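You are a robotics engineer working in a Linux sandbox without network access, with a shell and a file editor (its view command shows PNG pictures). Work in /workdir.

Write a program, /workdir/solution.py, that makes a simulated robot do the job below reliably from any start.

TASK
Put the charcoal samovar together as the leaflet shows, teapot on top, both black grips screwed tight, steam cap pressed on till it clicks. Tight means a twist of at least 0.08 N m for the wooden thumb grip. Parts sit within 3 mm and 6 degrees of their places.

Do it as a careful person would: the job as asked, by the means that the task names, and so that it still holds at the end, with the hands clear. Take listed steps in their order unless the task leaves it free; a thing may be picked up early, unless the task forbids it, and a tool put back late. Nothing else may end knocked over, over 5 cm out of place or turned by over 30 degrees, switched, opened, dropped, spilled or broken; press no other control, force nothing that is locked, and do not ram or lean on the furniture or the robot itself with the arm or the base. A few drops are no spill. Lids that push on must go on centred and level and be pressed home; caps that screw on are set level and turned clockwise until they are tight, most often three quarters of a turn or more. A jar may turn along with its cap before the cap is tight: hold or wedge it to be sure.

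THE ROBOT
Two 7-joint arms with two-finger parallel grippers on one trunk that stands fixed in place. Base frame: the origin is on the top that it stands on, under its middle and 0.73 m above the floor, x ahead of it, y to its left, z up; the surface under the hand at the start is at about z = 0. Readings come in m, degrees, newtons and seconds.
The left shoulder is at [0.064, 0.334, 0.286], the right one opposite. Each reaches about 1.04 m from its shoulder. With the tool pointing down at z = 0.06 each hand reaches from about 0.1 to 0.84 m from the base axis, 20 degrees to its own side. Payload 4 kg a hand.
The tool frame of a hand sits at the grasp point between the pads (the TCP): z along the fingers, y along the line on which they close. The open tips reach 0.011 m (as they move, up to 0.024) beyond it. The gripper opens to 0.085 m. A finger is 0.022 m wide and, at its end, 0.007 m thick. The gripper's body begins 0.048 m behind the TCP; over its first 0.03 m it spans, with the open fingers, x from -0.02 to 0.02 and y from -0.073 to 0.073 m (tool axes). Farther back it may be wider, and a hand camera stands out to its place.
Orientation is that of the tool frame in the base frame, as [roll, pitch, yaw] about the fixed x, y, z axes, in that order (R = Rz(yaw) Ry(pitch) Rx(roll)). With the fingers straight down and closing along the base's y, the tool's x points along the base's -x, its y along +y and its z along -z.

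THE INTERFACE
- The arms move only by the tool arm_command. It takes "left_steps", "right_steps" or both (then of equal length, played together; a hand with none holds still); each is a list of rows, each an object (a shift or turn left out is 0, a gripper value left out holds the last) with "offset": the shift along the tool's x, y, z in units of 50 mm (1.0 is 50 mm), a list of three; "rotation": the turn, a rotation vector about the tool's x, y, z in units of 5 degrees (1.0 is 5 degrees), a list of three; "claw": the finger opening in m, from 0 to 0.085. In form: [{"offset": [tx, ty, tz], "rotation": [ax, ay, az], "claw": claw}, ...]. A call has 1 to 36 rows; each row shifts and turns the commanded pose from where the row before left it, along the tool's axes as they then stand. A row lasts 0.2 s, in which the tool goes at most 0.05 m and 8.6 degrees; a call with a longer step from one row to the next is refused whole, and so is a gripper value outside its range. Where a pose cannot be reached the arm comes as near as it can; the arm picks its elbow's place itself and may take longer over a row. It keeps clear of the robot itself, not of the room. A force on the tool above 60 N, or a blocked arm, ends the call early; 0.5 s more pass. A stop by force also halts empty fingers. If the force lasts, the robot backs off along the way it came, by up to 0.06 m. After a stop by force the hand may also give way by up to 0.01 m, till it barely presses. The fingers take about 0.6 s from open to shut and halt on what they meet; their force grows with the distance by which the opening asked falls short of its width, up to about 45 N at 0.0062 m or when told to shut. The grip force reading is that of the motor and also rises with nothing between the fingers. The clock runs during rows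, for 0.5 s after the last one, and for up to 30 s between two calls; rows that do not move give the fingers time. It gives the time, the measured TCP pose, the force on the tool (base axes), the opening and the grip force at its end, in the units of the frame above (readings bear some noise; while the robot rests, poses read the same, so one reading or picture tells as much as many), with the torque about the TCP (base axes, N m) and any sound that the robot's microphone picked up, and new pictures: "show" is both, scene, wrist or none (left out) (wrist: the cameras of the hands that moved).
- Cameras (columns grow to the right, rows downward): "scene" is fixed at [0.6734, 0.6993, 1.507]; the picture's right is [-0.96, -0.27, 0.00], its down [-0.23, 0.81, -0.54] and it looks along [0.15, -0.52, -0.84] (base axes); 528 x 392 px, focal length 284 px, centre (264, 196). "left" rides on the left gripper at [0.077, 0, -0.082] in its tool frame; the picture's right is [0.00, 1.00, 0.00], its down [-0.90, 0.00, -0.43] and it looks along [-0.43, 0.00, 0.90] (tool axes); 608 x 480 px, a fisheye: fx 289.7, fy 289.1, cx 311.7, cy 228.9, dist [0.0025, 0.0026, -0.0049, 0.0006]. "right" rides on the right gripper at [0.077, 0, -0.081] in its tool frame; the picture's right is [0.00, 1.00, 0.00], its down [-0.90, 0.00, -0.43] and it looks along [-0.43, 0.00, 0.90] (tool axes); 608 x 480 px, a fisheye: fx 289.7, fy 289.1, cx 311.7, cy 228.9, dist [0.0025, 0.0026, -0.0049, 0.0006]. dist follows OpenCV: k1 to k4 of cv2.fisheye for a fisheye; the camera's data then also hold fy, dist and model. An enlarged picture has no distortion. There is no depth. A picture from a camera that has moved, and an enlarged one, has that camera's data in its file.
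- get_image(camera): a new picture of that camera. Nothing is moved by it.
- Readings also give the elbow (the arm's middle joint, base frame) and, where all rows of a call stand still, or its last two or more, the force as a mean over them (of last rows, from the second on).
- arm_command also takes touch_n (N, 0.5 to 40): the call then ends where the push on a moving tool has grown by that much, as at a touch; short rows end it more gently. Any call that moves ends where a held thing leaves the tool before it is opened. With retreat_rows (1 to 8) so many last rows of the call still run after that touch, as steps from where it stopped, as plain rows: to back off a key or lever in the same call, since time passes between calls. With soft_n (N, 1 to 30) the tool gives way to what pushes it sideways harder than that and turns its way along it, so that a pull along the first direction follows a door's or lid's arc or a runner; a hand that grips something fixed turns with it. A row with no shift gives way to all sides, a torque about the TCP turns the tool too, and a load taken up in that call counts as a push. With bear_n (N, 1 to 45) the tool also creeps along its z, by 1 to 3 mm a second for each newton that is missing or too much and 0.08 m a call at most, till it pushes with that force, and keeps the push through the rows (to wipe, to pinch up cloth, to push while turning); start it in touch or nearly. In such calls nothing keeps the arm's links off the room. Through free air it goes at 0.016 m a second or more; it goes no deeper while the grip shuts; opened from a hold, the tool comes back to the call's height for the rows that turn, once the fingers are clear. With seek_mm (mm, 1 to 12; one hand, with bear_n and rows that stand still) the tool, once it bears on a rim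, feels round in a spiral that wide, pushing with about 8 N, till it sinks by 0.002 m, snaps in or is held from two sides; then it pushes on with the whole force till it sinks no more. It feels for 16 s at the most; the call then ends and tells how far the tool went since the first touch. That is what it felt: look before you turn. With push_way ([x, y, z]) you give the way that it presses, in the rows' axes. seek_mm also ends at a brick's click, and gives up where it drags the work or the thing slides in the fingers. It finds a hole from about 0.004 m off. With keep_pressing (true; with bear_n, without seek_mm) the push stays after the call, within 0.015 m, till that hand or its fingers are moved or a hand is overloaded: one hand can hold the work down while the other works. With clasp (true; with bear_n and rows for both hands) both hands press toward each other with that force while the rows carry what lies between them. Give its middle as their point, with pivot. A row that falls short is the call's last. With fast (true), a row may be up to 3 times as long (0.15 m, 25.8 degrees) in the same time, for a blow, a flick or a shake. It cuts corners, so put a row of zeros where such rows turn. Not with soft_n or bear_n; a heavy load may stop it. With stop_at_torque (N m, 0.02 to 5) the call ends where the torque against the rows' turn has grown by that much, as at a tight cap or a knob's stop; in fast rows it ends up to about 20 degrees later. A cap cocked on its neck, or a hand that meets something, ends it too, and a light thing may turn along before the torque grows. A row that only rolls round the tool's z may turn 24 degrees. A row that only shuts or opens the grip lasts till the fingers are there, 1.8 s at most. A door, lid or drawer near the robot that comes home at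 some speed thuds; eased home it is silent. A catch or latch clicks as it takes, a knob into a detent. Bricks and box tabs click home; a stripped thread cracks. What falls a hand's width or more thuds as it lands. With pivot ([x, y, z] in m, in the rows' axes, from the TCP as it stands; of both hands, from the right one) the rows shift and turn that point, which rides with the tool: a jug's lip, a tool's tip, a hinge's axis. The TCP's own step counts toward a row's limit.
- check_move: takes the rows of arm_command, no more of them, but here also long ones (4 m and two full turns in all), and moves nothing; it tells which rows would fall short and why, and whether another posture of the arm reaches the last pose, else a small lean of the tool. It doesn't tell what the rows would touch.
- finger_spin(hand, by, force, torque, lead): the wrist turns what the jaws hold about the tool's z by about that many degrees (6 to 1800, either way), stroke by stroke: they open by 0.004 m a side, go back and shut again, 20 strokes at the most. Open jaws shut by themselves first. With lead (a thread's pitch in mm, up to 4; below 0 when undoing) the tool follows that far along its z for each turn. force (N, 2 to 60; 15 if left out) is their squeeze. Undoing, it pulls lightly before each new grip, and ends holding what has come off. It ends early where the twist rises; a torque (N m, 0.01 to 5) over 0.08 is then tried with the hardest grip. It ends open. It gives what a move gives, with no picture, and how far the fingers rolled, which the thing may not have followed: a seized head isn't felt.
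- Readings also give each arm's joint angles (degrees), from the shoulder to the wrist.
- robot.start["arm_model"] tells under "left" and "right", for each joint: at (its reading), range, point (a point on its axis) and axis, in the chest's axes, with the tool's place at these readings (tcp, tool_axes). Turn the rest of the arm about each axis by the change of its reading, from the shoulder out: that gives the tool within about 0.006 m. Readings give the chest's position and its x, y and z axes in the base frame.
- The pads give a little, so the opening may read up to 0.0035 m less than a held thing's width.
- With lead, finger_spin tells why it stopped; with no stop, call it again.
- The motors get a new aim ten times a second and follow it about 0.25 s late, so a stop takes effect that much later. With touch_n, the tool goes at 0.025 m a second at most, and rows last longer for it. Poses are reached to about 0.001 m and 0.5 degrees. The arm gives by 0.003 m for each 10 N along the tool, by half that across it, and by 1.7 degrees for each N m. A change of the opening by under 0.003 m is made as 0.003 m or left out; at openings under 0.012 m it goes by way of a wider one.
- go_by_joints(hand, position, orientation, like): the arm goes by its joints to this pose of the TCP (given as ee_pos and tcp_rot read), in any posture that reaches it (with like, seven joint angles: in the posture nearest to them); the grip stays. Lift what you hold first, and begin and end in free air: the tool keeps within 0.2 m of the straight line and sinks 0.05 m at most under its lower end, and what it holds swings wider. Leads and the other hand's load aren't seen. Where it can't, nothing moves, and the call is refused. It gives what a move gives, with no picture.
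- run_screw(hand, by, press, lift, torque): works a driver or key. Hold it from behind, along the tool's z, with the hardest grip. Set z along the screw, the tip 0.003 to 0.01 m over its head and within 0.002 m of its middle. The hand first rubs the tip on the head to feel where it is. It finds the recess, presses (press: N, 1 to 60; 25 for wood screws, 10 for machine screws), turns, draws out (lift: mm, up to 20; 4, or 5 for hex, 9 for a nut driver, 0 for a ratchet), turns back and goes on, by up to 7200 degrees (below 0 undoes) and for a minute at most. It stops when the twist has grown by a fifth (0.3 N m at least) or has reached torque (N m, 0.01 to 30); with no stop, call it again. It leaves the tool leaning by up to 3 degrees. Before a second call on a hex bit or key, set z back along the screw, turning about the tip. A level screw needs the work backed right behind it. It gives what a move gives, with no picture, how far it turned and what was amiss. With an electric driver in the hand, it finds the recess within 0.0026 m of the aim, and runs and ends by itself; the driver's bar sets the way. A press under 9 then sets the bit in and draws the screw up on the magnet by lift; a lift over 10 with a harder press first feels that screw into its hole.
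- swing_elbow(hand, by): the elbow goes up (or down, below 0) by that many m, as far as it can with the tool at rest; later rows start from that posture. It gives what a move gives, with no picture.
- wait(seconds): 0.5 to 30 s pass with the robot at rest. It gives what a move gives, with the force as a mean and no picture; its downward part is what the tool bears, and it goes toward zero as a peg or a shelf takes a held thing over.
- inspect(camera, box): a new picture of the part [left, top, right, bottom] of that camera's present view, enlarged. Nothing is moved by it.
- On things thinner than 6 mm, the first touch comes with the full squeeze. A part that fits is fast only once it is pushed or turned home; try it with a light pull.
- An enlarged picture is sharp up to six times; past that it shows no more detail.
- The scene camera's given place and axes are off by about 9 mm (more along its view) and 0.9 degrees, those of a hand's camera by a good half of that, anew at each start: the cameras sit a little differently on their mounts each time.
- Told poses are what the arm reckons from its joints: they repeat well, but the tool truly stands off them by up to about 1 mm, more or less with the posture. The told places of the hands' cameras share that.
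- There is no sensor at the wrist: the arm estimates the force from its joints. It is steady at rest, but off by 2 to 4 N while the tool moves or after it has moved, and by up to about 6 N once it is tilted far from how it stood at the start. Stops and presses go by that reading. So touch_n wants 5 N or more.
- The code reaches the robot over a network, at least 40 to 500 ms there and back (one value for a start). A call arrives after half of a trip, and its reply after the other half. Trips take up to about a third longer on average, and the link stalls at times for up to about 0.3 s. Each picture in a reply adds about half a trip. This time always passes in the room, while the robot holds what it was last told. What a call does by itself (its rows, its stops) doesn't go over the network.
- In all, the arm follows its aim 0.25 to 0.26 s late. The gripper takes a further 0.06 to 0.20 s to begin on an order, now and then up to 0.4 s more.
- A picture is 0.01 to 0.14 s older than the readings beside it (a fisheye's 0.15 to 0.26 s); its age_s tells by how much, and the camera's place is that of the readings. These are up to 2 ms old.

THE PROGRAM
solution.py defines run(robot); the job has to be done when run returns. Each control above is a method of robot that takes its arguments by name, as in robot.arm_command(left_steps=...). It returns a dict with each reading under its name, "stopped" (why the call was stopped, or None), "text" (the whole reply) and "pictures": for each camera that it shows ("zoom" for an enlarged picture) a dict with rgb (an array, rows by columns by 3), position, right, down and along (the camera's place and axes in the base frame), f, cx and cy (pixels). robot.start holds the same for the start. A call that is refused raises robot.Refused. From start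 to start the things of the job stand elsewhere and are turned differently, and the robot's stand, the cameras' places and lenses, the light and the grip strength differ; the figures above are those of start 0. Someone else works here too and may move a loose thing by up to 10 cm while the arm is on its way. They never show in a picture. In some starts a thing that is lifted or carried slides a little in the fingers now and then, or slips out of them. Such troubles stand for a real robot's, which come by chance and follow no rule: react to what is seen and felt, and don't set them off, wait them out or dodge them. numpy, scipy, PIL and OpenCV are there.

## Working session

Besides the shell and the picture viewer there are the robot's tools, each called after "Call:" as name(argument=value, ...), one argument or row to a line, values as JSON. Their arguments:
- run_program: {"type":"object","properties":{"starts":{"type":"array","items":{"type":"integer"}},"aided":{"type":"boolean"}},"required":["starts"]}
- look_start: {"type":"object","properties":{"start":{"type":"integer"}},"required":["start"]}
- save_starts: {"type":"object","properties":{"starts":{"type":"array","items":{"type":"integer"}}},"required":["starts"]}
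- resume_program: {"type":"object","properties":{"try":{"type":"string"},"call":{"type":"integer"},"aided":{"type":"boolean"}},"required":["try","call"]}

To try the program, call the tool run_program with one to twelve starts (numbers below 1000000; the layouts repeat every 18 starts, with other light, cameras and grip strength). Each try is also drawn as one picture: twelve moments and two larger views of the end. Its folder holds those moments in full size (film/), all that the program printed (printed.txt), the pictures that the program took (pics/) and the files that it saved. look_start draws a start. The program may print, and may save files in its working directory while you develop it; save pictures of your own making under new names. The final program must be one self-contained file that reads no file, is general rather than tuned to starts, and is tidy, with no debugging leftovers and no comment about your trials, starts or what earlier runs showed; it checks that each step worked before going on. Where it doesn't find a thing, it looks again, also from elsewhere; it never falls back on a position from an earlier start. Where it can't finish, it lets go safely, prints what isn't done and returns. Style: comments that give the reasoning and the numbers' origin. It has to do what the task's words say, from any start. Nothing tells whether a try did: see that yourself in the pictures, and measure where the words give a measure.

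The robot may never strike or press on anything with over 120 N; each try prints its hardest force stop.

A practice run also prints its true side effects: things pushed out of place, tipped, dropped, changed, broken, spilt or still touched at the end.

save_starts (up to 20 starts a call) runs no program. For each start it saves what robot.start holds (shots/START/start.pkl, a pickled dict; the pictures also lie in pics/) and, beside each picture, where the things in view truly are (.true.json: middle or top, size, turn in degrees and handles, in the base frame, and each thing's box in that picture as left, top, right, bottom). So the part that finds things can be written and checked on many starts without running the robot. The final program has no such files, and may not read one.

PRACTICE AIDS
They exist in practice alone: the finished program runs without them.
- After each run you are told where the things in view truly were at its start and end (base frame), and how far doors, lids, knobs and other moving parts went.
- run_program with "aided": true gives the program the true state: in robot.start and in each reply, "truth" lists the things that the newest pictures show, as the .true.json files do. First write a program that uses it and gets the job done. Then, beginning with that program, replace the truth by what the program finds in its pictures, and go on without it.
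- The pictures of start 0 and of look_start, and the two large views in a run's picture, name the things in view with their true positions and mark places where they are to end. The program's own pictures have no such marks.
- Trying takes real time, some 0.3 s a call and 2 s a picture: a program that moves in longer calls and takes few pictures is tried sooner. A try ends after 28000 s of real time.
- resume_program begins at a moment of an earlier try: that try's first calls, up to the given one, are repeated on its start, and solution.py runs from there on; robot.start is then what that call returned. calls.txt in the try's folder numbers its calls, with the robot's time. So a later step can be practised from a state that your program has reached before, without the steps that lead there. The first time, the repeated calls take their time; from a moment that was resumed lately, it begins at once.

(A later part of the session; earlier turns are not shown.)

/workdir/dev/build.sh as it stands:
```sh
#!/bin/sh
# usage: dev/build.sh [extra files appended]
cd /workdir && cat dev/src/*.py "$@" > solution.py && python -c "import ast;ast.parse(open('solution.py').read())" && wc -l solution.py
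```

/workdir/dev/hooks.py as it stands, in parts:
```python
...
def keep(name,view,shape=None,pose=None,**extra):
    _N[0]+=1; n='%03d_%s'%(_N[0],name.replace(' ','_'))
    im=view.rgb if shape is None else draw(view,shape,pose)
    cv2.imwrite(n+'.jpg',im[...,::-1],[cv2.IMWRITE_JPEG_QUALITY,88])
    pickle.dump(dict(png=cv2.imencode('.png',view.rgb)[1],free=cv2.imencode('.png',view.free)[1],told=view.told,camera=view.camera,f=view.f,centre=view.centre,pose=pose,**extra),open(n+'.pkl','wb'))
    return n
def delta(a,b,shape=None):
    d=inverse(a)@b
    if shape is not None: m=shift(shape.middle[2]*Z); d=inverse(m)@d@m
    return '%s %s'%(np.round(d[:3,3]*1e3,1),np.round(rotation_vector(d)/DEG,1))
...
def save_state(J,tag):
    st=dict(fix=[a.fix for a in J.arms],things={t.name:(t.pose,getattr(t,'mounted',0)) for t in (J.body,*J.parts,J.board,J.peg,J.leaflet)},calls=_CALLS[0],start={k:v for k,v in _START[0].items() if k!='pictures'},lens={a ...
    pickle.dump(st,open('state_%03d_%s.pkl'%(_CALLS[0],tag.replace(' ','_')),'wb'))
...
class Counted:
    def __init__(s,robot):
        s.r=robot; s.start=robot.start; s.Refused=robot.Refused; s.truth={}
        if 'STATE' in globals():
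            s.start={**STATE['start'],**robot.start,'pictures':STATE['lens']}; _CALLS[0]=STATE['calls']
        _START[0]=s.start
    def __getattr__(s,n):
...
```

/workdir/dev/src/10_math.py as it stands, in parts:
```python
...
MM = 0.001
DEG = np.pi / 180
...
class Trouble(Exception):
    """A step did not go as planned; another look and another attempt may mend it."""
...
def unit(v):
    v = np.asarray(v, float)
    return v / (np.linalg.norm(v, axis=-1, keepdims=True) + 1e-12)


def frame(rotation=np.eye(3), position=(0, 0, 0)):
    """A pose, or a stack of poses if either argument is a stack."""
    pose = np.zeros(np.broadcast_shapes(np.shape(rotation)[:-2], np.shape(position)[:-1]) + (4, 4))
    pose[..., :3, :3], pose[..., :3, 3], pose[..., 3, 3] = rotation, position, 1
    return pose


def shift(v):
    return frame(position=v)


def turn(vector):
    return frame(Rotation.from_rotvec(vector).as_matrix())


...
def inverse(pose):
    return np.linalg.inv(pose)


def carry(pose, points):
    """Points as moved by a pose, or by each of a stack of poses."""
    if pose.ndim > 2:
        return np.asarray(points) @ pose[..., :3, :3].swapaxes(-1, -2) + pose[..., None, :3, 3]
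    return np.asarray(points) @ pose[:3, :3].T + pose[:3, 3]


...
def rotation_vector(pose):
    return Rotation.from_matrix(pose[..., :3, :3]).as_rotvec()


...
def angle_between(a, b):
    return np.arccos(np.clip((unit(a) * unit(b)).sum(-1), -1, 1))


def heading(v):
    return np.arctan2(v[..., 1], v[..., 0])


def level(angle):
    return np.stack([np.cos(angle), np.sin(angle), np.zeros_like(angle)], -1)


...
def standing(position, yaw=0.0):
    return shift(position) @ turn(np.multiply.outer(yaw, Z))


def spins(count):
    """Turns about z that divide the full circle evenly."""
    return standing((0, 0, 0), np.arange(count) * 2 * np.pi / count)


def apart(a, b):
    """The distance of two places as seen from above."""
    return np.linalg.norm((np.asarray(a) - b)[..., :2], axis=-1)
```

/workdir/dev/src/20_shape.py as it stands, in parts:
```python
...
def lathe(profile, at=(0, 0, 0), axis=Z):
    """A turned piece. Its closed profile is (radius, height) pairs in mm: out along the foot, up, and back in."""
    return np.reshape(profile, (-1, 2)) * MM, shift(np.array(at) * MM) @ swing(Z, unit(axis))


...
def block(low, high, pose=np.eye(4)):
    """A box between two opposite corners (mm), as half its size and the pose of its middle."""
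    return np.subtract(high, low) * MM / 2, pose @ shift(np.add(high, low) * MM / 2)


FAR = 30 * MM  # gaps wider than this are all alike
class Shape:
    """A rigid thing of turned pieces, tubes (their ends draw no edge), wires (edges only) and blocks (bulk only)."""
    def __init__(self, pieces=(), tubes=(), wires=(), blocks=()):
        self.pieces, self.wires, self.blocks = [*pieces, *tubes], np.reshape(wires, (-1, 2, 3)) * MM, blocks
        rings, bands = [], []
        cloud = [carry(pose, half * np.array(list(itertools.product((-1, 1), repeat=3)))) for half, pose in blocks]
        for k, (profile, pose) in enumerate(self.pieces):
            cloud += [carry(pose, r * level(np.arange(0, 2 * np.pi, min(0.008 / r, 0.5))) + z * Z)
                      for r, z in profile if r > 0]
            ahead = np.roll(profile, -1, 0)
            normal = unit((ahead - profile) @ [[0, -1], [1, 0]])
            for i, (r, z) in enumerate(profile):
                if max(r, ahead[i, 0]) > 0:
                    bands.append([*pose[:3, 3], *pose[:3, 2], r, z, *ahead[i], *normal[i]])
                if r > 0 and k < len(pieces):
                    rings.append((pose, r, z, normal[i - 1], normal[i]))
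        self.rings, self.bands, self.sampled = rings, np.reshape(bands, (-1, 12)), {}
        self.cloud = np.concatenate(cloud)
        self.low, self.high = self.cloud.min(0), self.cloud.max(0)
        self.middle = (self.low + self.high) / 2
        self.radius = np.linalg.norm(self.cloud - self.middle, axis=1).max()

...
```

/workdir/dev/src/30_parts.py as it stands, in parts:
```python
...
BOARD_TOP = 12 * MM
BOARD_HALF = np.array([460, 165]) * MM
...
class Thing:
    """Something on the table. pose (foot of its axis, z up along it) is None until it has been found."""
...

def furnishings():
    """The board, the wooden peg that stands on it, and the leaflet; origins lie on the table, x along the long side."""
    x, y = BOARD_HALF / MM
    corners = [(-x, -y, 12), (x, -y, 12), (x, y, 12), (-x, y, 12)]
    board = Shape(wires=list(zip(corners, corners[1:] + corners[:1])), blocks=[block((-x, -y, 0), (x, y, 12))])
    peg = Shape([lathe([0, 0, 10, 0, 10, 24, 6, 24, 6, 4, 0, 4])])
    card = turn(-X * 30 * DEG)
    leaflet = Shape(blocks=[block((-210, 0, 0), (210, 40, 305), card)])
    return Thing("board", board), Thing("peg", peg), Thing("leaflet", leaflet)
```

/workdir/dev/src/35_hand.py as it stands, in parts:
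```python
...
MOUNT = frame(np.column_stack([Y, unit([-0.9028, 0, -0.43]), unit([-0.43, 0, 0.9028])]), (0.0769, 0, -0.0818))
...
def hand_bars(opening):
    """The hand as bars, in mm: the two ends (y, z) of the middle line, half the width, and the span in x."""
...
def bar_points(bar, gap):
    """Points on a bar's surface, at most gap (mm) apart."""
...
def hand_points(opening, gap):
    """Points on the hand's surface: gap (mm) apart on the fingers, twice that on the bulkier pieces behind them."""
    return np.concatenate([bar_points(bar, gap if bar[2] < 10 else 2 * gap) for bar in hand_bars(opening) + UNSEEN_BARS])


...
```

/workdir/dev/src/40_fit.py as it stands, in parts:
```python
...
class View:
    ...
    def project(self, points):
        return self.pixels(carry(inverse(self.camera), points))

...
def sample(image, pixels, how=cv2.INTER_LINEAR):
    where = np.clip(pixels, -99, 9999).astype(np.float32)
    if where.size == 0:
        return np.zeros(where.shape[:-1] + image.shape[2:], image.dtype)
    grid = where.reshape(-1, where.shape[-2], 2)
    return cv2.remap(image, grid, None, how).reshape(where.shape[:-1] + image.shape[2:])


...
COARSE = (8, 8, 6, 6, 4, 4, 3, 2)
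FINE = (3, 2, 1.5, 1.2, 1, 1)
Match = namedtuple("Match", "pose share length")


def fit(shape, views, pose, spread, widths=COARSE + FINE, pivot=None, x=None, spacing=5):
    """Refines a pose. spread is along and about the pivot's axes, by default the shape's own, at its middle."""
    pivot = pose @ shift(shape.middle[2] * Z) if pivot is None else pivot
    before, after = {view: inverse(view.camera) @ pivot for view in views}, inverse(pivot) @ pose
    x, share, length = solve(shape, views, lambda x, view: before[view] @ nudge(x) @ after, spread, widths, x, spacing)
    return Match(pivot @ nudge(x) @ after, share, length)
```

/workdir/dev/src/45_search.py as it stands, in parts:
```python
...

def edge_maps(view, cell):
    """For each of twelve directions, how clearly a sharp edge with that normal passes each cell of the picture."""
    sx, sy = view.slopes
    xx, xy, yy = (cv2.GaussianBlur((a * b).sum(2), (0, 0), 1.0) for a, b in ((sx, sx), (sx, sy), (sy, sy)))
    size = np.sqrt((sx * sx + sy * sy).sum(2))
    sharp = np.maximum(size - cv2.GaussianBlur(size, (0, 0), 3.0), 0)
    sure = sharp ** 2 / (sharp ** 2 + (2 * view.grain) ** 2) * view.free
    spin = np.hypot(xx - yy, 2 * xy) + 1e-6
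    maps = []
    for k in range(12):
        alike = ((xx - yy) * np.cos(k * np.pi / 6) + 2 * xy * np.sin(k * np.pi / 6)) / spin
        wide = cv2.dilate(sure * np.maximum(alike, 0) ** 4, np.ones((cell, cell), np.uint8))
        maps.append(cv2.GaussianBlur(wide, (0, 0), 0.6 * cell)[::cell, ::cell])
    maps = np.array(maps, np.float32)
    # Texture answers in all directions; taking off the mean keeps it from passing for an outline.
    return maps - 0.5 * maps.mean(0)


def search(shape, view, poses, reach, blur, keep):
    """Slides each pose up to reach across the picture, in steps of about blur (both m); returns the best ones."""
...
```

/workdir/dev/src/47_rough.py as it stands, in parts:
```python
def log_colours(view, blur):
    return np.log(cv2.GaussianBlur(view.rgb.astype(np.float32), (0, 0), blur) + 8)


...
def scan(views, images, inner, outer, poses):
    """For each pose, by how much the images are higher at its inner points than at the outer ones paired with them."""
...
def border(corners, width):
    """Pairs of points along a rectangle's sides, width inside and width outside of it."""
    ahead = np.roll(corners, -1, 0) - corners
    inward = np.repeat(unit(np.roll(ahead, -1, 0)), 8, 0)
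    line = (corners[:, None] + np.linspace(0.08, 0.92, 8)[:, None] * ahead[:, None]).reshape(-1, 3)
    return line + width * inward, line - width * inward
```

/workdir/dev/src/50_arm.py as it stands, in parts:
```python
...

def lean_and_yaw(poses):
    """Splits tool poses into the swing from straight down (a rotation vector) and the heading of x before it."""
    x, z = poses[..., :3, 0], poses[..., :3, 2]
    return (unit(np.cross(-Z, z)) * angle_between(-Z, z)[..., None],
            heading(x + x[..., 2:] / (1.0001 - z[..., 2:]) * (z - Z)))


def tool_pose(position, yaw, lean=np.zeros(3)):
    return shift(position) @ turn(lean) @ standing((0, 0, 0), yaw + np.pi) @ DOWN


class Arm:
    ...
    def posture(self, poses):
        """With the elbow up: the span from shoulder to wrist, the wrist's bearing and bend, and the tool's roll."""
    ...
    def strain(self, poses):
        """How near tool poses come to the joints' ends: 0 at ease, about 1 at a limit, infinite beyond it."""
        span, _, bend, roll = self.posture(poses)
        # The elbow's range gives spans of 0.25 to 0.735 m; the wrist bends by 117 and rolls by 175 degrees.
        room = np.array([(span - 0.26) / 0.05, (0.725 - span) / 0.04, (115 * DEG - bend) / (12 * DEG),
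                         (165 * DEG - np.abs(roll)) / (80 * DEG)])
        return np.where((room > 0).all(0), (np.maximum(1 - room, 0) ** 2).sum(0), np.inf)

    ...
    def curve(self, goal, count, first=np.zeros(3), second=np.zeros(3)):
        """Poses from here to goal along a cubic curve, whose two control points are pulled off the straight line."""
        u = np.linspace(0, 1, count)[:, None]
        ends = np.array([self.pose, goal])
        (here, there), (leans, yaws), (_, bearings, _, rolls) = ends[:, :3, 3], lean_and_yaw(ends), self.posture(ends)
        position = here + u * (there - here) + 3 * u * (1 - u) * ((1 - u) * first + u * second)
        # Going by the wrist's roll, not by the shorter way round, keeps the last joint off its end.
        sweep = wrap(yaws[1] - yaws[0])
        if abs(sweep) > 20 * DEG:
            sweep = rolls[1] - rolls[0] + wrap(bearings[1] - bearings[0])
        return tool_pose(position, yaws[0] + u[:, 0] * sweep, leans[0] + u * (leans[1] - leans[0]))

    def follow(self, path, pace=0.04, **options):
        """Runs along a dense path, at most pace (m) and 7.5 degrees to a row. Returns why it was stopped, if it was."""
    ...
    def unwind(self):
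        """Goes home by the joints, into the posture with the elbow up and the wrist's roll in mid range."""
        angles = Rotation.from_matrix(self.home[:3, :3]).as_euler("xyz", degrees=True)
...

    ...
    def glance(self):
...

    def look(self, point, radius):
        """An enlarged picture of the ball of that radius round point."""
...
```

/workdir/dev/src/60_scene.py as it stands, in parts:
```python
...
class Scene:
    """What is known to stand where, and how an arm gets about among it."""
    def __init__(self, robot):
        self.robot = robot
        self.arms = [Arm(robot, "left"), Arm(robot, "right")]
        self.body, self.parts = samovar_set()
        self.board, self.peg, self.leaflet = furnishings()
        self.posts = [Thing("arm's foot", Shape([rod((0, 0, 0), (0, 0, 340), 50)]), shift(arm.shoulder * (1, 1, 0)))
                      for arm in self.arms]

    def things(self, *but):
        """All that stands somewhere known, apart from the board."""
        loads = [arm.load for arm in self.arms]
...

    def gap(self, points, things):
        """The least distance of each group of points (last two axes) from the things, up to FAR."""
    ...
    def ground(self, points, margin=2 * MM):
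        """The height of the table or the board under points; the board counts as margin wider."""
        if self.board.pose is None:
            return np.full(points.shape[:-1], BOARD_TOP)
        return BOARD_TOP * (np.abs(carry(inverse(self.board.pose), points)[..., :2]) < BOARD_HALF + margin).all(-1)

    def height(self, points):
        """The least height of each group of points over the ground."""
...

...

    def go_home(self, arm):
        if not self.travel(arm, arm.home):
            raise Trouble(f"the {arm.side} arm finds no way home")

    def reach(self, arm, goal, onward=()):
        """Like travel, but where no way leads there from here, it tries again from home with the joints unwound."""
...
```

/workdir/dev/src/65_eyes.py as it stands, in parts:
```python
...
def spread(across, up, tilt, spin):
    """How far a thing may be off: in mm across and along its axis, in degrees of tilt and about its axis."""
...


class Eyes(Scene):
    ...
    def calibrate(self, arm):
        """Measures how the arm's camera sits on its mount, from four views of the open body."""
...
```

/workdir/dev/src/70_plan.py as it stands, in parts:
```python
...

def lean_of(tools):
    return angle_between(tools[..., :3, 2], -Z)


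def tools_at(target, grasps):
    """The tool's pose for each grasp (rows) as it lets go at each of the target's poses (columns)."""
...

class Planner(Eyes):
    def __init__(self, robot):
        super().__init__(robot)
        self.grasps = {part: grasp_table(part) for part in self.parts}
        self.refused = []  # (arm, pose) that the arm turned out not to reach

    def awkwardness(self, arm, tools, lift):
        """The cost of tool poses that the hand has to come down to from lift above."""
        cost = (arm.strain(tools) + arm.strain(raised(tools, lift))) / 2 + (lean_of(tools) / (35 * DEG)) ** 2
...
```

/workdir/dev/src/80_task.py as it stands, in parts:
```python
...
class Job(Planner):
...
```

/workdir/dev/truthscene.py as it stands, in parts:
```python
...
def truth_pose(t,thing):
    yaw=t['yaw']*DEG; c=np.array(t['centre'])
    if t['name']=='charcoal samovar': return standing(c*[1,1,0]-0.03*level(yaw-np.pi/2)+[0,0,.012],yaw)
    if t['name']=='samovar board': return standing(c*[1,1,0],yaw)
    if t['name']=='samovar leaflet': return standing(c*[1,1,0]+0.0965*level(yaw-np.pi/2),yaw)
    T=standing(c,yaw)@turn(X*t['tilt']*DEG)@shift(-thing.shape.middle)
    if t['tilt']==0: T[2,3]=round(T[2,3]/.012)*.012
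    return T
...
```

```bash
cd /workdir && export OMP_NUM_THREADS=1 && python - <<'E'
def sub(f,a,b):
    s=open(f).read(); assert s.count(a)==1,(f,a,s.count(a)); open(f,'w').write(s.replace(a,b))
f='dev/src/20_shape.py'
sub(f,'''            cloud += [carry(pose, r * level(np.arange(0, 2 * np.pi, min(0.008 / r, 0.5))) + z * Z)
                      for r, z in profile if r > 0]
''','''            cloud.append(carry(pose, np.concatenate([r * level(np.arange(0, 2 * np.pi, min(0.008 / r, 0.5))) + z * Z
                                                     for r, z in profile if r > 0])))
''')
sub(f,'self.cloud = np.concatenate(cloud)','self.clouds, self.cloud = cloud, np.concatenate(cloud)')
f='dev/src/40_fit.py'
sub(f,'''Match = namedtuple("Match", "pose share length")
''','''

class Match(namedtuple("Match", "pose share length")):
    @property
    def merit(self):
        """The evidence for a fit: the length of the edges met, less half the length of those missed."""
        return self.length * (1.5 - 0.5 / max(self.share, 0.01))
''')
f='dev/src/45_search.py'
s=open(f).read(); i=s.index('def edge_maps')
s='''

def covered(view, clouds, margin):
    """The part of a picture that convex clouds of points (camera's axes) cover, widened by margin (px)."""
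    mask = np.zeros_like(view.free)
    for points in clouds:
        points = points[points[:, 2] > 0.015]
        if len(points) > 2:
            cv2.fillConvexPoly(mask, cv2.convexHull(view.pixels(points).round().astype(np.int32)), 1)
    return cv2.dilate(mask, np.ones((2 * margin + 1,) * 2, np.uint8)) > 0


def hide_hand(view, opening):
    """Marks the part of a picture that the camera's own hand covers."""
    to_camera = inverse(view.camera) @ view.told @ inverse(MOUNT)
    view.free[covered(view, [carry(to_camera, bar_points(bar, 15)) for bar in hand_bars(opening)],
                      int(0.004 * view.f) + 1)] = 0


'''+s[i:]
open(f,'w').write(s)
f='dev/src/30_parts.py'
s=open(f).read(); i=s.index('def furnishings')
s=s[:i]+'''BOARD_CORNERS = np.array([(-460, -165, 12), (460, -165, 12), (460, 165, 12), (-460, 165, 12)])
LEAFLET_CORNERS = np.array([(-210, 0, 0), (210, 0, 0), (210, 158, 262), (-210, 158, 262)])


def furnishings():
    """The board, the wooden peg that stands on it, and the leaflet; origins lie on the table, x along the long side."""
    board = Shape(wires=list(zip(BOARD_CORNERS, np.roll(BOARD_CORNERS, 1, 0))),
                  blocks=[block(BOARD_CORNERS[0] * (1, 1, 0), BOARD_CORNERS[2])])
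    peg = Shape([lathe([0, 0, 10, 0, 10, 24, 6, 24, 6, 4, 0, 4])])
    leaflet = Shape(wires=list(zip(LEAFLET_CORNERS, np.roll(LEAFLET_CORNERS, 1, 0))),
                    blocks=[block((-215, -3, 0), (215, 40, 308), turn(-X * 31 * DEG))])
    return Thing("board", board), Thing("peg", peg), Thing("leaflet", leaflet)
'''
open(f,'w').write(s)
f='dev/src/60_scene.py'
sub(f,'''        if self.board.pose is None:
            return np.full(points.shape[:-1], BOARD_TOP)
''','''        if self.leaflet.pose is None:  # until the tallest thing has been found, it may stand anywhere
            return np.full(points.shape[:-1], self.leaflet.shape.high[2])
''')
sub(f,'''    def go_home(self, arm):''','''    def step_back(self):
        """Takes both hands from their start, level and over everything, to near home, and sets the joints in order."""
        for arm in self.arms:
            arm.follow(arm.curve(frame(arm.pose[:3, :3], arm.home[:3, 3] * (1, 0.8, 1)), 500))
            arm.unwind()

    def go_home(self, arm):''')
open(f,'a').write('''
    def vantage(self, point, distance, radius=0.02, arms=None, unlike=()):
        """Takes a camera to where it sees a ball round point from about that distance; returns its arm.

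        It looks as nearly straight down as is easy, and at least 25 degrees otherwise than the views in unlike.
        """
        random, count, choices = self.random, 1500, []
        for arm in arms or self.arms:
            slant = random.uniform(0, 50 * DEG, count)
            back = np.sin(slant)[:, None] * level(random.uniform(0, 2 * np.pi, count)) + np.outer(np.cos(slant), Z)
            eyes = point + back * distance * random.uniform(0.9, 1.3, (count, 1))
            lean = random.normal(0, 12 * DEG, (count, 3)) * (1, 1, 0) + 0.5 * np.cross(-Z, -back)
            tools = tool_pose(eyes, heading(point - arm.shoulder) + random.uniform(-2.4, 2.4, count), lean)
            tools = tools @ shift(-MOUNT[:3, 3])
            # The picture is free from about 20 degrees outward of the fingers' line to 30 inward, where they show.
            x, y, z = np.einsum("nij,ni->jn", tools[:, :3, :3], -back)
            spare = np.minimum(25 * DEG - np.abs(np.arctan2(x, z) + 5 * DEG), 40 * DEG - np.abs(np.arctan2(y, z)))
            good = (spare > min(radius / distance, 18 * DEG)) & (self.height(carry(tools, [0.03 * Z])) > 0.015)
            for view in unlike:
                good &= angle_between(back, view.camera[:3, 3] - point) > 25 * DEG
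            tools, eyes = tools[good], eyes[good]
            cost = (arm.strain(tools) + (slant[good] / (35 * DEG)) ** 2 + (lean_of(tools) / (50 * DEG)) ** 2
                    + 4 * np.linalg.norm(eyes - point, axis=1) + 1.5 * apart(tools[:, :3, 3], arm.pose[:3, 3])
                    + 0.2 * np.linalg.norm(rotation_vector(inverse(arm.pose) @ tools), axis=1))
            choices += [(c, arm, tool, eye) for c, tool, eye in zip(cost, tools, eyes) if np.isfinite(c)]
        others = [thing for thing in self.things() if np.linalg.norm(thing.middle - point) > 0.01]
        choices = sorted(choices, key=lambda choice: choice[0])[:150]
        for k, (cost, arm, tool, eye) in enumerate(choices):
            sight = self.gap(np.linspace(point + 0.04 * unit(eye - point), eye, 25), others)
            choices[k] = (cost + 60 * max(min(radius, FAR) - sight, 0), arm, tool)
        clear = ((arm, tool) for _, arm, tool in sorted(choices, key=lambda choice: choice[0])
                 if self.gap(carry(tool, hand_points(arm.opening, 14)), self.things()) > 20 * MM)
        for arm, tool in itertools.islice(clear, 6):
            if self.reach(arm, tool):
                return arm
        raise Trouble("no place to look from is within reach")
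''')
sub(f,'''        self.robot = robot
''','''        self.robot, self.random = robot, np.random.default_rng(0)
''')
sub('dev/src/70_plan.py','''def lean_of(tools):
    return angle_between(tools[..., :3, 2], -Z)


''','')
sub('dev/src/50_arm.py','''def lean_and_yaw(poses):''','''def lean_of(tools):
    return angle_between(tools[..., :3, 2], -Z)


def lean_and_yaw(poses):''')
open('dev/src/47_rough.py','a').write('''

def roughly(views, measure, pairs, yaws, height, skip=()):
    """The pose on the table that suits the pictures best, by a coarse grid over the arms' reach and then finer."""
    images, random = [measure(view) for view in views], np.random.default_rng(0)
    grid = np.stack(np.meshgrid(np.arange(0.1, 0.9, 0.02), np.arange(-0.8, 0.8, 0.02), [height]), -1).reshape(-1, 3)
    for place in skip:
        grid = grid[apart(grid, place) > 0.06]
    score = np.array([scan(views, images, *pairs(0.025), standing(grid, yaw)) for yaw in yaws])
    turned, placed = np.unravel_index(score.argmax(), score.shape)
    pose = standing(grid[placed], yaws[turned])
    for width in (0.02, 0.016, 0.012, 0.01):
        poses = pose @ standing(random.normal(0, 0.6 * width, (600, 3)) * (1, 1, 0), random.normal(0, 2 * width, 600))
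        pose = poses[scan(views, images, *pairs(width), poses).argmax()]
    return pose


CELL = 2 * MM


def blobs(colours, shown):
    """Spots that stand out from their surroundings in a map of the ground: contrast, cell and radius, the best first."""
    # Shadows darken the ground but hardly change its hue, so brightness counts for less.
    colours = colours @ np.float32([[0.12, 0.7, 0.4], [0.12, 0, -0.8], [0.12, -0.7, 0.4]])

    def mean(size):
        weight = cv2.GaussianBlur(shown.astype(np.float32), (0, 0), size)[..., None]
        return cv2.GaussianBlur(colours * shown[..., None], (0, 0), size) / np.where(weight > 0.6, weight, np.nan)

    found = []
    for radius in (4, 6, 9, 14, 22, 36):
        middle, around = mean(0.5 * radius), np.pad(mean(0.25 * radius), ((64, 64), (64, 64), (0, 0)), constant_values=np.nan)
        steps = 64 + (1.7 * radius * level(np.arange(12) * 30 * DEG)[:, :2]).round().astype(int)
        contrast = np.array([np.linalg.norm(middle - around[r:r + len(shown), c:c + shown.shape[1]], axis=2)
                             for r, c in steps])
        # An edge or a stripe looks the same both ways along itself; a spot differs along every line through it.
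        score = np.nan_to_num(np.fmin.reduce(np.fmin(contrast[:6], contrast[6:]) + np.fmax(contrast[:6], contrast[6:]))) / 2
        score[np.isnan(contrast).sum(0) > 5] = 0
        peaks = (score == cv2.dilate(score, np.ones((2 * radius + 1,) * 2, np.uint8))) & (score > 0.05)
        found += [(score[tuple(cell)], cell, radius * CELL) for cell in np.argwhere(peaks)]
    return sorted(found, key=lambda blob: -blob[0])
''')
E
cat > dev/src/67_find.py <<'E'


# ---------------------------------------------------------------- finding things

# The ground on which parts are looked for, in the board's axes, at about the height of a part's middle.
FIELD = np.stack(np.meshgrid(np.arange(-0.56, 0.56, CELL), np.arange(-0.27, 0.27, CELL), [0.022]), -1)[:, :, 0]


class Finder(Eyes):
    def get_bearings(self):
        """Finds the body, measures both cameras' mounts on it, then finds the board and the leaflet."""
        seen = [(arm, arm.view(arm.lens)) for arm in self.arms]
        self.step_back()
        seen += [(arm, arm.glance()) for arm in self.arms]
        self.find_body([view for _, view in seen])
        for arm in self.arms:
            self.calibrate(arm)
            seen.append((arm, arm.glance()))
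        for arm, view in seen:
            view.camera = view.told @ arm.fix
        views = [view for _, view in seen]
        self.board.pose = self.find_flat(self.board, BOARD_CORNERS, paleness, np.arange(0, 180, 5) * DEG, views)
        self.leaflet.pose = self.find_flat(self.leaflet, LEAFLET_CORNERS, busyness, np.arange(0, 360, 8) * DEG, views)

    def find_body(self, views):
        """The body is the one tall brass thing: all pictures are less pale just inside its wall than just outside."""
        body, tried, ring = self.body, [], level(np.arange(12) * 30 * DEG)

        def wall(width):
            return [np.concatenate([r * ring + h * Z for h in (0.09, 0.15)]) for r in (0.08 + width, 0.071 - width)]

        for _ in range(4):
            pose = roughly(views, paleness, wall, [0], BOARD_TOP, tried[:-1])
            tried.append(pose[:3, 3])
            arm = self.vantage(carry(pose, 0.15 * Z), 0.26, 0.12)
            view = arm.look(carry(pose, 0.15 * Z), 0.16)
            match = max((fit(body.shape, [view], guess, spread(15, 10, 1, 5))
                         for guess in search(body.shape, view, pose @ spins(36), 0.06, 2.5 * MM, 8)),
                        key=lambda match: match.merit)
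            if match.share > 0.5:
                body.pose = standing((*match.pose[:2, 3], BOARD_TOP), heading(match.pose[:3, 0]))
                return
            views = [*views, arm.glance()]
        raise Trouble("the body is not found")

    def find_flat(self, thing, corners, measure, yaws, views):
        """Finds the board or the leaflet, and looks at it from elsewhere until another look changes nothing."""
        pose, near = None, []
        for _ in range(4):
            last, pose = pose, roughly(views, measure, lambda width: border(corners * MM, width), yaws, 0)
            if last is not None and apart(carry(pose, thing.shape.middle), carry(last, thing.shape.middle)) < 0.03:
                return fit(thing.shape, views, pose, spread(10, 0, 0, 2), COARSE + FINE, pose).pose
            near.append(self.vantage(carry(pose, thing.shape.middle), 0.42, 0.15, unlike=near).glance())
            views.append(near[-1])
        raise Trouble(f"the {thing.name} is not found")

    def proposals(self, view):
        """Which cells of the field a whole picture shows well, and the spots there that nothing known explains."""
        to_camera, ground = inverse(view.camera), carry(self.board.pose, FIELD)
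        known = covered(view, [carry(to_camera @ thing.pose, cloud) for thing in self.things()
                               for cloud in thing.shape.clouds], 2)
        pixels = view.project(ground)
        shown = sample(view.free * ~known, pixels, cv2.INTER_NEAREST) > 0
        near = shown & (angle_between(view.camera[:3, 3] - ground, Z) < 40 * DEG)
        return near, [(contrast, ground[tuple(cell)], radius)
                      for contrast, cell, radius in blobs(sample(log_colours(view, 0.7), pixels), shown) if near[tuple(cell)]]

    def find(self, wanted, around=None):
        """Looks over the table, from around outward, until the wanted things have been found."""
        ground = carry(self.board.pose, FIELD)
        beyond = np.linalg.norm(np.maximum(np.abs(FIELD[..., :2]) - BOARD_HALF, 0), axis=2)
        likely = np.exp(-beyond / 0.04) * (1 if around is None else np.exp(-apart(ground, around) / 0.1))
        for faintest, distance in ((0.2, 0.33), (0.12, 0.27), (0.07, 0.3)):
            unseen = likely.copy()
            for _ in range(10):
                if all(thing.pose is not None for thing in wanted):
                    return
                worth = cv2.GaussianBlur(unseen, (0, 0), 0.07 / CELL) * (unseen > 0) * self.random.uniform(0.9, 1, unseen.shape)
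                point = ground[np.unravel_index(worth.argmax(), worth.shape)]
                unseen[apart(ground, point) < 0.04] = 0
                arm = self.vantage(point, distance, 0.1)
                view, tried = arm.glance(), []
                near, spots = self.proposals(view)
                unseen[cv2.erode(near.astype(np.uint8), np.ones((9, 9), np.uint8)) > 0] = 0
                while any(thing.pose is None for thing in wanted):
                    spots = [spot for spot in spots if spot[0] > faintest and all(apart(spot[1], p) > 0.02 for p in tried)]
                    if not spots or len(tried) > 11:
                        break
                    _, point, radius = spots[0]
                    tried.append(point)
                    if self.identify(arm, point, radius):
                        spots = self.proposals(view)[1]
E
sed -i 's/^class Planner(Eyes):/class Planner(Finder):/' dev/src/70_plan.py
cat > dev/e8.py <<'E'
def keepfish(name,view,**extra):
    return keep(name,view,dist=view.dist,scale=view.scale,**extra)
_view=Arm.view
def view(self,picture):
    v=_view(self,picture); v.side=self.side
    if v.dist is not None: v.name=keepfish('glance_'+self.side,v,truth=getattr(self.robot,'last',self.robot.start).get('truth'))
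    return v
Arm.view=view
_vant=Scene.vantage
def vantage(self,point,distance,*a,**k):
    t=time.process_time(); arm=_vant(self,point,distance,*a,**k); eye=(arm.pose@MOUNT)[:3,3]
    print('t %.0f VANTAGE %s pt %s d %.2f slant %.0f lean %.0f roll %.0f cpu %.1f'%(arm.reply['time'],arm.side,point,np.linalg.norm(eye-point),angle_between(eye-point,Z)/DEG,lean_of(arm.pose)/DEG,arm.posture(arm.pose)[3]/DEG,time.process_time()-t))
    return arm
Scene.vantage=vantage
_prop=Finder.proposals
def proposals(self,view):
    r=_prop(self,view); print('   spots',' '.join('%.2f/%d'%(s[0],s[2]*1e3) for s in r[1][:8])); return r
Finder.proposals=proposals
def identify(self,arm,point,radius):
    v=arm.look(point,max(.06,2*radius+.02)); T=self.robot.last['truth']
    state=[(t.name,t.pose) for t in self.things()]+[('board',self.board.pose)]
    n=keep('spot',v,point=point,radius=radius,truth=T,things=state)
    for t in sorted(T,key=lambda t:apart(t['centre'],point)):
        c=[p for p in self.parts if p.pose is None and (p.name==t['name'] or 'grip' in p.name and 'grip' in t['name'])]
        if c and apart(t['centre'],point)<c[0].shape.radius and not any(p.pose is not None and apart(p.middle,t['centre'])<.01 for p in self.parts):
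            c[0].pose=truth_pose(t,c[0]); c[0].t=t; c[0].v=v; print('  ',n,t['name'],'off %.0f'%(apart(t['centre'],point)*1e3),t['tilt']); return True
    print('  ',n,'nothing',point); return False
Finder.identify=identify
def run(robot):
    robot=Counted(robot); J=Job(robot)
    J.get_bearings()
    for t in robot.start['truth']:
        th={'charcoal samovar':J.body,'samovar board':J.board,'samovar leaflet':J.leaflet}.get(t['name'])
        if th:
            P=truth_pose(t,th); print('TRUTH',t['name'],delta(P,th.pose))
            if th is J.leaflet and apart(P[:3,3],th.pose[:3,3])>.03: th.pose=P
    print('fix',[delta(np.eye(4),a.fix) for a in J.arms])
    save_state(J,'bearings')
    J.find(J.parts)
    print('FOUND t',robot.last['time'],'cpu',time.process_time()-_T0,'missing',[p.name for p in J.parts if p.pose is None])
    for p in J.parts:
        if p.pose is not None and p.t['tilt']:
            vs=[p.v]
            for k in range(2):
                arm=J.vantage(p.middle,.2,p.shape.radius,unlike=vs); vs.append(arm.look(p.middle,p.shape.radius+.02))
                print(keep('second_'+p.name,vs[-1],truth=robot.last['truth'],things=[(t.name,t.pose) for t in J.things()]+[('board',J.board.pose)]))
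E
dev/build.sh dev/truthscene.py dev/hooks.py dev/e8.py
```

```text
1432 solution.py
```

Call:
run_program(
  starts=[2,3],
  aided=true,
)

```text
start 2: the program crashed; ended at 0 s after 0 calls; force stops 0; side effects: none; picture: runs/015_start2/film.png
truly, at the start (base frame, m): charcoal samovar middle [0.481, -0.018, 0.112], turned -135.0 degrees; tap key middle [0.711, -0.121, 0.042], turned 109.0 degrees; ring cover middle [0.583, -0.26, 0.025], turned -161.0 degrees; chimney damper middle [0.777, -0.362, 0.025], turned 165.0 degrees; teapot crown middle [0.143, 0.205, 0.035], turned -70.0 degrees; brewing teapot middle [0.211, 0.063, 0.045], turned -131.0 degrees; leaf infuser middle [0.302, -0.073, 0.031], turned 59.0 degrees; teapot cover middle [0.417, 0.252, 0.021], turned -149.0 degrees; wooden thumb grip middle [0.747, -0.202, 0.025], turned 49.0 degrees; steam cap middle [0.621, -0.471, 0.009], turned -144.0 degrees; samovar leaflet middle [0.378, -0.471, 0.133], turned 145.0 degrees; samovar board middle [0.456, -0.039, 0.018], turned 135.0 degrees
truly, at the end (base frame, m): charcoal samovar middle [0.481, -0.018, 0.112], turned -135.0 degrees; tap key middle [0.711, -0.121, 0.042], turned 109.0 degrees; ring cover middle [0.583, -0.26, 0.025], turned -161.0 degrees; chimney damper middle [0.777, -0.362, 0.025], turned 165.0 degrees; teapot crown middle [0.143, 0.205, 0.035], turned -70.0 degrees; brewing teapot middle [0.211, 0.063, 0.045], turned -131.0 degrees; leaf infuser middle [0.302, -0.073, 0.031], turned 59.0 degrees; teapot cover middle [0.417, 0.252, 0.021], turned -149.0 degrees; wooden thumb grip middle [0.747, -0.202, 0.025], turned 49.0 degrees; steam cap middle [0.621, -0.471, 0.009], turned -144.0 degrees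; samovar leaflet middle [0.378, -0.471, 0.133], turned 145.0 degrees; samovar board middle [0.456, -0.039, 0.018], turned 135.0 degrees
Traceback (most recent call last):
  File "solution.py", line 1417, in run
    J.get_bearings()
    ~~~~~~~~~~~~~~^^
  File "solution.py", line 1015, in get_bearings
    seen = [(arm, arm.view(arm.lens)) for arm in self.arms]
                  ~~~~~~~~^^^^^^^^^^
  File "solution.py", line 1392, in view
    if v.dist is not None: v.name=keepfish('glance_'+self.side,v,truth=getattr(self.robot,'last',self.robot.start).get('truth'))
                                                                       ^^^^^^^^^^^^^^^^^^^^^^^^^^^^^^^^^^^^^^^^^^^^^^^
AttributeError: 'function' object has no attribute 'get'

start 3: the program crashed; ended at 0 s after 0 calls; force stops 0; side effects: none; picture: runs/015_start3/film.png
truly, at the start (base frame, m): charcoal samovar middle [0.429, -0.048, 0.112], turned 137.0 degrees; tap key middle [0.608, -0.376, 0.02], turned -47.0 degrees; ring cover middle [0.587, -0.196, 0.025], turned -115.0 degrees; chimney damper middle [0.742, -0.085, 0.025], turned 149.0 degrees; teapot crown middle [0.283, 0.351, 0.035], turned 149.0 degrees; brewing teapot middle [0.231, 0.061, 0.045], turned -156.0 degrees; leaf infuser middle [0.353, 0.237, 0.031], turned -33.0 degrees; teapot cover middle [0.519, 0.13, 0.027], turned -144.0 degrees; wooden thumb grip middle [0.759, -0.239, 0.025], turned 63.0 degrees; wooden thumb grip middle [0.844, -0.209, 0.025], turned -109.0 degrees; steam cap middle [0.455, -0.292, 0.01], turned 59.0 degrees; samovar leaflet middle [0.485, -0.484, 0.133], turned 131.0 degrees; samovar board middle [0.453, -0.024, 0.018], turned 137.0 degrees
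truly, at the end (base frame, m): charcoal samovar middle [0.429, -0.048, 0.112], turned 137.0 degrees; tap key middle [0.608, -0.376, 0.02], turned -47.0 degrees; ring cover middle [0.587, -0.196, 0.025], turned -115.0 degrees; chimney damper middle [0.742, -0.085, 0.025], turned 149.0 degrees; teapot crown middle [0.283, 0.351, 0.035], turned 149.0 degrees; brewing teapot middle [0.231, 0.061, 0.045], turned -156.0 degrees; leaf infuser middle [0.353, 0.237, 0.031], turned -33.0 degrees; teapot cover middle [0.519, 0.13, 0.027], turned -144.0 degrees; wooden thumb grip middle [0.759, -0.239, 0.025], turned 63.0 degrees; wooden thumb grip middle [0.844, -0.209, 0.025], turned -109.0 degrees; steam cap middle [0.455, -0.292, 0.01], turned 59.0 degrees; samovar leaflet middle [0.485, -0.484, 0.133], turned 131.0 degrees; samovar board middle [0.453, -0.024, 0.018], turned 137.0 degrees
Traceback (most recent call last):
  File "solution.py", line 1417, in run
    J.get_bearings()
    ~~~~~~~~~~~~~~^^
  File "solution.py", line 1015, in get_bearings
    seen = [(arm, arm.view(arm.lens)) for arm in self.arms]
                  ~~~~~~~~^^^^^^^^^^
  File "solution.py", line 1392, in view
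    if v.dist is not None: v.name=keepfish('glance_'+self.side,v,truth=getattr(self.robot,'last',self.robot.start).get('truth'))
                                                                       ^^^^^^^^^^^^^^^^^^^^^^^^^^^^^^^^^^^^^^^^^^^^^^^
AttributeError: 'function' object has no attribute 'get'
```

```bash
cd /workdir && sed -i 's/        _START\[0\]=s.start/        _START[0]=s.last=s.start/' dev/hooks.py && dev/build.sh dev/truthscene.py dev/hooks.py dev/e8.py
```

```text
1432 solution.py
```

Call:
run_program(
  starts=[2,3],
  aided=true,
)

```text
start 2: the program crashed; ended at 157 s after 94 calls; force stops 0; side effects: none; picture: runs/016_start2/film.png
truly, at the start (base frame, m): charcoal samovar middle [0.481, -0.018, 0.112], turned -135.0 degrees; tap key middle [0.711, -0.121, 0.042], turned 109.0 degrees; ring cover middle [0.583, -0.26, 0.025], turned -161.0 degrees; chimney damper middle [0.777, -0.362, 0.025], turned 165.0 degrees; teapot crown middle [0.143, 0.205, 0.035], turned -70.0 degrees; brewing teapot middle [0.211, 0.063, 0.045], turned -131.0 degrees; leaf infuser middle [0.302, -0.073, 0.031], turned 59.0 degrees; teapot cover middle [0.417, 0.252, 0.021], turned -149.0 degrees; wooden thumb grip middle [0.747, -0.202, 0.025], turned 49.0 degrees; steam cap middle [0.621, -0.471, 0.009], turned -144.0 degrees; samovar leaflet middle [0.378, -0.471, 0.133], turned 145.0 degrees; samovar board middle [0.456, -0.039, 0.018], turned 135.0 degrees
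truly, at the end (base frame, m): charcoal samovar middle [0.481, -0.018, 0.112], turned -135.0 degrees; tap key middle [0.711, -0.121, 0.042], turned 109.0 degrees; ring cover middle [0.583, -0.26, 0.025], turned -161.0 degrees; chimney damper middle [0.777, -0.362, 0.025], turned 165.0 degrees; teapot crown middle [0.143, 0.205, 0.035], turned -70.0 degrees; brewing teapot middle [0.211, 0.063, 0.045], turned -131.0 degrees; leaf infuser middle [0.302, -0.073, 0.031], turned 59.0 degrees; teapot cover middle [0.417, 0.252, 0.021], turned -149.0 degrees; wooden thumb grip middle [0.747, -0.202, 0.025], turned 49.0 degrees; wooden thumb grip middle [0.672, -0.06, 0.025], turned -69.0 degrees; steam cap middle [0.621, -0.471, 0.009], turned -144.0 degrees; samovar leaflet middle [0.378, -0.471, 0.133], turned 145.0 degrees
 023_spot brewing teapot off 21 0
   spots 0.59/28 0.58/18 0.57/12 0.54/44 0.50/12 0.46/8 0.45/8 0.43/8
   024_spot teapot crown off 27 0
   spots 0.32/12 0.29/18 0.29/18 0.28/8 0.24/28 0.21/44 0.19/12 0.19/12
   025_spot teapot cover off 24 32
   spots 0.29/18 0.24/28 0.22/8 0.21/44 0.19/12 0.19/12 0.18/12 0.18/72
   026_spot leaf infuser off 20 0
   spots 0.22/8 0.21/44 0.19/28 0.18/12 0.18/72 0.18/44 0.17/28 0.17/44
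   027_spot nothing [0.08 0.16 0.02]
t 120 VANTAGE right pt [ 0.57 -0.    0.02] d 0.31 slant 15 lean 9 roll -24 cpu 0.2
   spots 0.81/8 0.65/12 0.51/8 0.46/12 0.42/18 0.31/18 0.25/12 0.22/18
   029_spot tap key off 3 0
   spots 0.51/8 0.46/12 0.31/18 0.25/12 0.22/18 0.20/72 0.19/44 0.18/8
   030_spot nothing [ 0.65 -0.09  0.02]
   031_spot wooden thumb grip off 5 0
   spots 0.51/8 0.46/12 0.35/18 0.21/28 0.20/72 0.19/44 0.16/8 0.13/44
t 129 VANTAGE left pt [0.28 0.33 0.02] d 0.30 slant 2 lean 2 roll 50 cpu 0.2
   spots 0.17/72 0.17/18 0.17/28 0.17/12 0.16/8 0.16/44 0.15/44 0.13/72
t 137 VANTAGE right pt [ 0.84 -0.22  0.02] d 0.30 slant 19 lean 17 roll 14 cpu 0.2
   spots 0.32/8 0.29/12 0.17/18 0.17/12 0.17/8 0.17/12 0.17/28 0.16/8
   034_spot nothing [ 0.65 -0.1   0.02]
t 142 VANTAGE right pt [ 0.48 -0.03  0.02] d 0.31 slant 5 lean 5 roll -28 cpu 0.2
   spots 0.44/12 0.43/8 0.40/8 0.34/12 0.26/18 0.17/8 0.17/28 0.15/28
   036_spot nothing [ 0.65 -0.09  0.02]
   037_spot nothing [0.43 0.22 0.02]
t 148 VANTAGE right pt [0.02 0.19 0.02] d 0.30 slant 9 lean 6 roll -85 cpu 0.1
   spots 0.35/12 0.35/18 0.27/8 0.26/8 0.24/28 0.23/28 0.23/8 0.22/72
   039_spot nothing [ 0.08 -0.03  0.02]
   040_spot nothing [0.02 0.03 0.02]
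   041_spot nothing [ 0.06 -0.01  0.02]
   042_spot nothing [0.11 0.14 0.02]
   043_spot nothing [0.06 0.17 0.02]
t 156 VANTAGE right pt [ 0.65 -0.47  0.02] d 0.31 slant 0 lean 11 roll 39 cpu 0.1
   spots 0.43/8 0.27/12 0.22/18 0.19/72 0.15/8 0.15/8 0.15/12 0.15/28
   045_spot steam cap off 1 180
   spots 0.18/72 0.15/8 0.15/8 0.15/12 0.15/18 0.15/28 0.14/12 0.14/44
Traceback (most recent call last):
  File "solution.py", line 1426, in run
    print('FOUND t',robot.last['time'],'cpu',time.process_time()-_T0,'missing',[p.name for p in J.parts if p.pose is None])
                    ~~~~~~~~~~^^^^^^^^
KeyError: 'time'

start 3: the program crashed; ended at 158 s after 90 calls; force stops 0; side effects: none; picture: runs/016_start3/film.png
truly, at the start (base frame, m): charcoal samovar middle [0.429, -0.048, 0.112], turned 137.0 degrees; tap key middle [0.608, -0.376, 0.02], turned -47.0 degrees; ring cover middle [0.587, -0.196, 0.025], turned -115.0 degrees; chimney damper middle [0.742, -0.085, 0.025], turned 149.0 degrees; teapot crown middle [0.283, 0.351, 0.035], turned 149.0 degrees; brewing teapot middle [0.231, 0.061, 0.045], turned -156.0 degrees; leaf infuser middle [0.353, 0.237, 0.031], turned -33.0 degrees; teapot cover middle [0.519, 0.13, 0.027], turned -144.0 degrees; wooden thumb grip middle [0.759, -0.239, 0.025], turned 63.0 degrees; wooden thumb grip middle [0.844, -0.209, 0.025], turned -109.0 degrees; steam cap middle [0.455, -0.292, 0.01], turned 59.0 degrees; samovar leaflet middle [0.485, -0.484, 0.133], turned 131.0 degrees; samovar board middle [0.453, -0.024, 0.018], turned 137.0 degrees
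truly, at the end (base frame, m): charcoal samovar middle [0.429, -0.048, 0.112], turned 137.0 degrees; tap key middle [0.608, -0.376, 0.02], turned -47.0 degrees; ring cover middle [0.587, -0.196, 0.025], turned -115.0 degrees; chimney damper middle [0.742, -0.085, 0.025], turned 149.0 degrees; teapot crown middle [0.283, 0.351, 0.035], turned 149.0 degrees; brewing teapot middle [0.231, 0.061, 0.045], turned -156.0 degrees; leaf infuser middle [0.353, 0.237, 0.031], turned -33.0 degrees; teapot cover middle [0.519, 0.13, 0.027], turned -144.0 degrees; wooden thumb grip middle [0.759, -0.239, 0.025], turned 63.0 degrees; wooden thumb grip middle [0.844, -0.209, 0.025], turned -109.0 degrees; steam cap middle [0.455, -0.292, 0.01], turned 59.0 degrees; samovar board middle [0.453, -0.024, 0.018], turned 137.0 degrees; samovar leaflet middle [0.485, -0.484, 0.133], turned 131.0 degrees
/8 0.44/12 0.37/18 0.22/28 0.18/8 0.16/12 0.15/8 0.15/44
t 114 VANTAGE right pt [0.31 0.12 0.02] d 0.31 slant 2 lean 6 roll 50 cpu 0.1
   spots 0.64/8 0.57/44 0.48/8 0.47/28 0.40/8 0.38/18 0.37/72 0.34/12
   024_spot teapot cover off 9 0
   spots 0.57/44 0.48/8 0.47/28 0.40/8 0.38/18 0.37/72 0.34/12 0.34/18
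   025_spot brewing teapot off 11 0
   spots 0.26/12 0.26/18 0.21/8 0.20/8 0.18/72 0.18/44 0.17/44 0.17/72
   026_spot leaf infuser off 15 0
   spots 0.18/72 0.18/44 0.17/44 0.17/72 0.17/28 0.16/18 0.15/44 0.14/44
t 121 VANTAGE right pt [ 0.74 -0.34  0.02] d 0.32 slant 6 lean 4 roll 68 cpu 0.1
   spots 0.23/8 0.18/12 0.17/44 0.17/28 0.17/18 0.16/8 0.16/12 0.16/72
   028_spot nothing [ 0.6  -0.36  0.02]
t 130 VANTAGE left pt [0.22 0.33 0.02] d 0.30 slant 5 lean 3 roll 96 cpu 0.2
   spots 0.30/12 0.29/8 0.28/18 0.27/8 0.24/12 0.24/12 0.23/8 0.23/8
   030_spot teapot crown off 17 0
   spots 0.17/18 0.16/28 0.15/18 0.15/12 0.14/18 0.14/12 0.14/28 0.14/8
t 139 VANTAGE right pt [ 0.4  -0.1   0.02] d 0.30 slant 6 lean 5 roll -73 cpu 0.3
   spots 0.19/28 0.18/28 0.16/18 0.15/44 0.15/12 0.14/8 0.14/72 0.13/18
t 144 VANTAGE right pt [ 0.84 -0.2   0.02] d 0.35 slant 20 lean 11 roll -37 cpu 0.2
   spots 0.44/8 0.33/18 0.32/8 0.30/12 0.29/12 0.26/12 0.23/18 0.23/28
   033_spot nothing [ 0.64 -0.06  0.02]
   034_spot nothing [ 0.65 -0.08  0.02]
   035_spot wooden thumb grip off 1 0
   spots 0.44/8 0.33/18 0.32/8 0.30/12 0.29/12 0.23/28 0.17/28 0.17/72
t 151 VANTAGE right pt [ 0.43 -0.07  0.02] d 0.30 slant 9 lean 2 roll -65 cpu 0.3
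   spots 0.16/12 0.15/28 0.14/8 0.14/18 0.13/8 0.13/72 0.12/28 0.11/8
t 154 VANTAGE right pt [ 0.38 -0.07  0.02] d 0.31 slant 6 lean 3 roll -65 cpu 0.2
   spots 0.17/44 0.16/28 0.16/8 0.15/12 0.14/28 0.14/28 0.14/12 0.14/8
t 157 VANTAGE right pt [ 0.44 -0.12  0.02] d 0.31 slant 19 lean 14 roll -29 cpu 0.2
   spots 0.46/8 0.28/12 0.18/44 0.18/72 0.17/18 0.15/8 0.14/44 0.14/72
   039_spot steam cap off 5 151
   spots 0.18/44 0.18/72 0.15/8 0.14/72 0.14/12 0.13/12 0.13/8 0.13/18
Traceback (most recent call last):
  File "solution.py", line 1426, in run
    print('FOUND t',robot.last['time'],'cpu',time.process_time()-_T0,'missing',[p.name for p in J.parts if p.pose is None])
                    ~~~~~~~~~~^^^^^^^^
KeyError: 'time'
```

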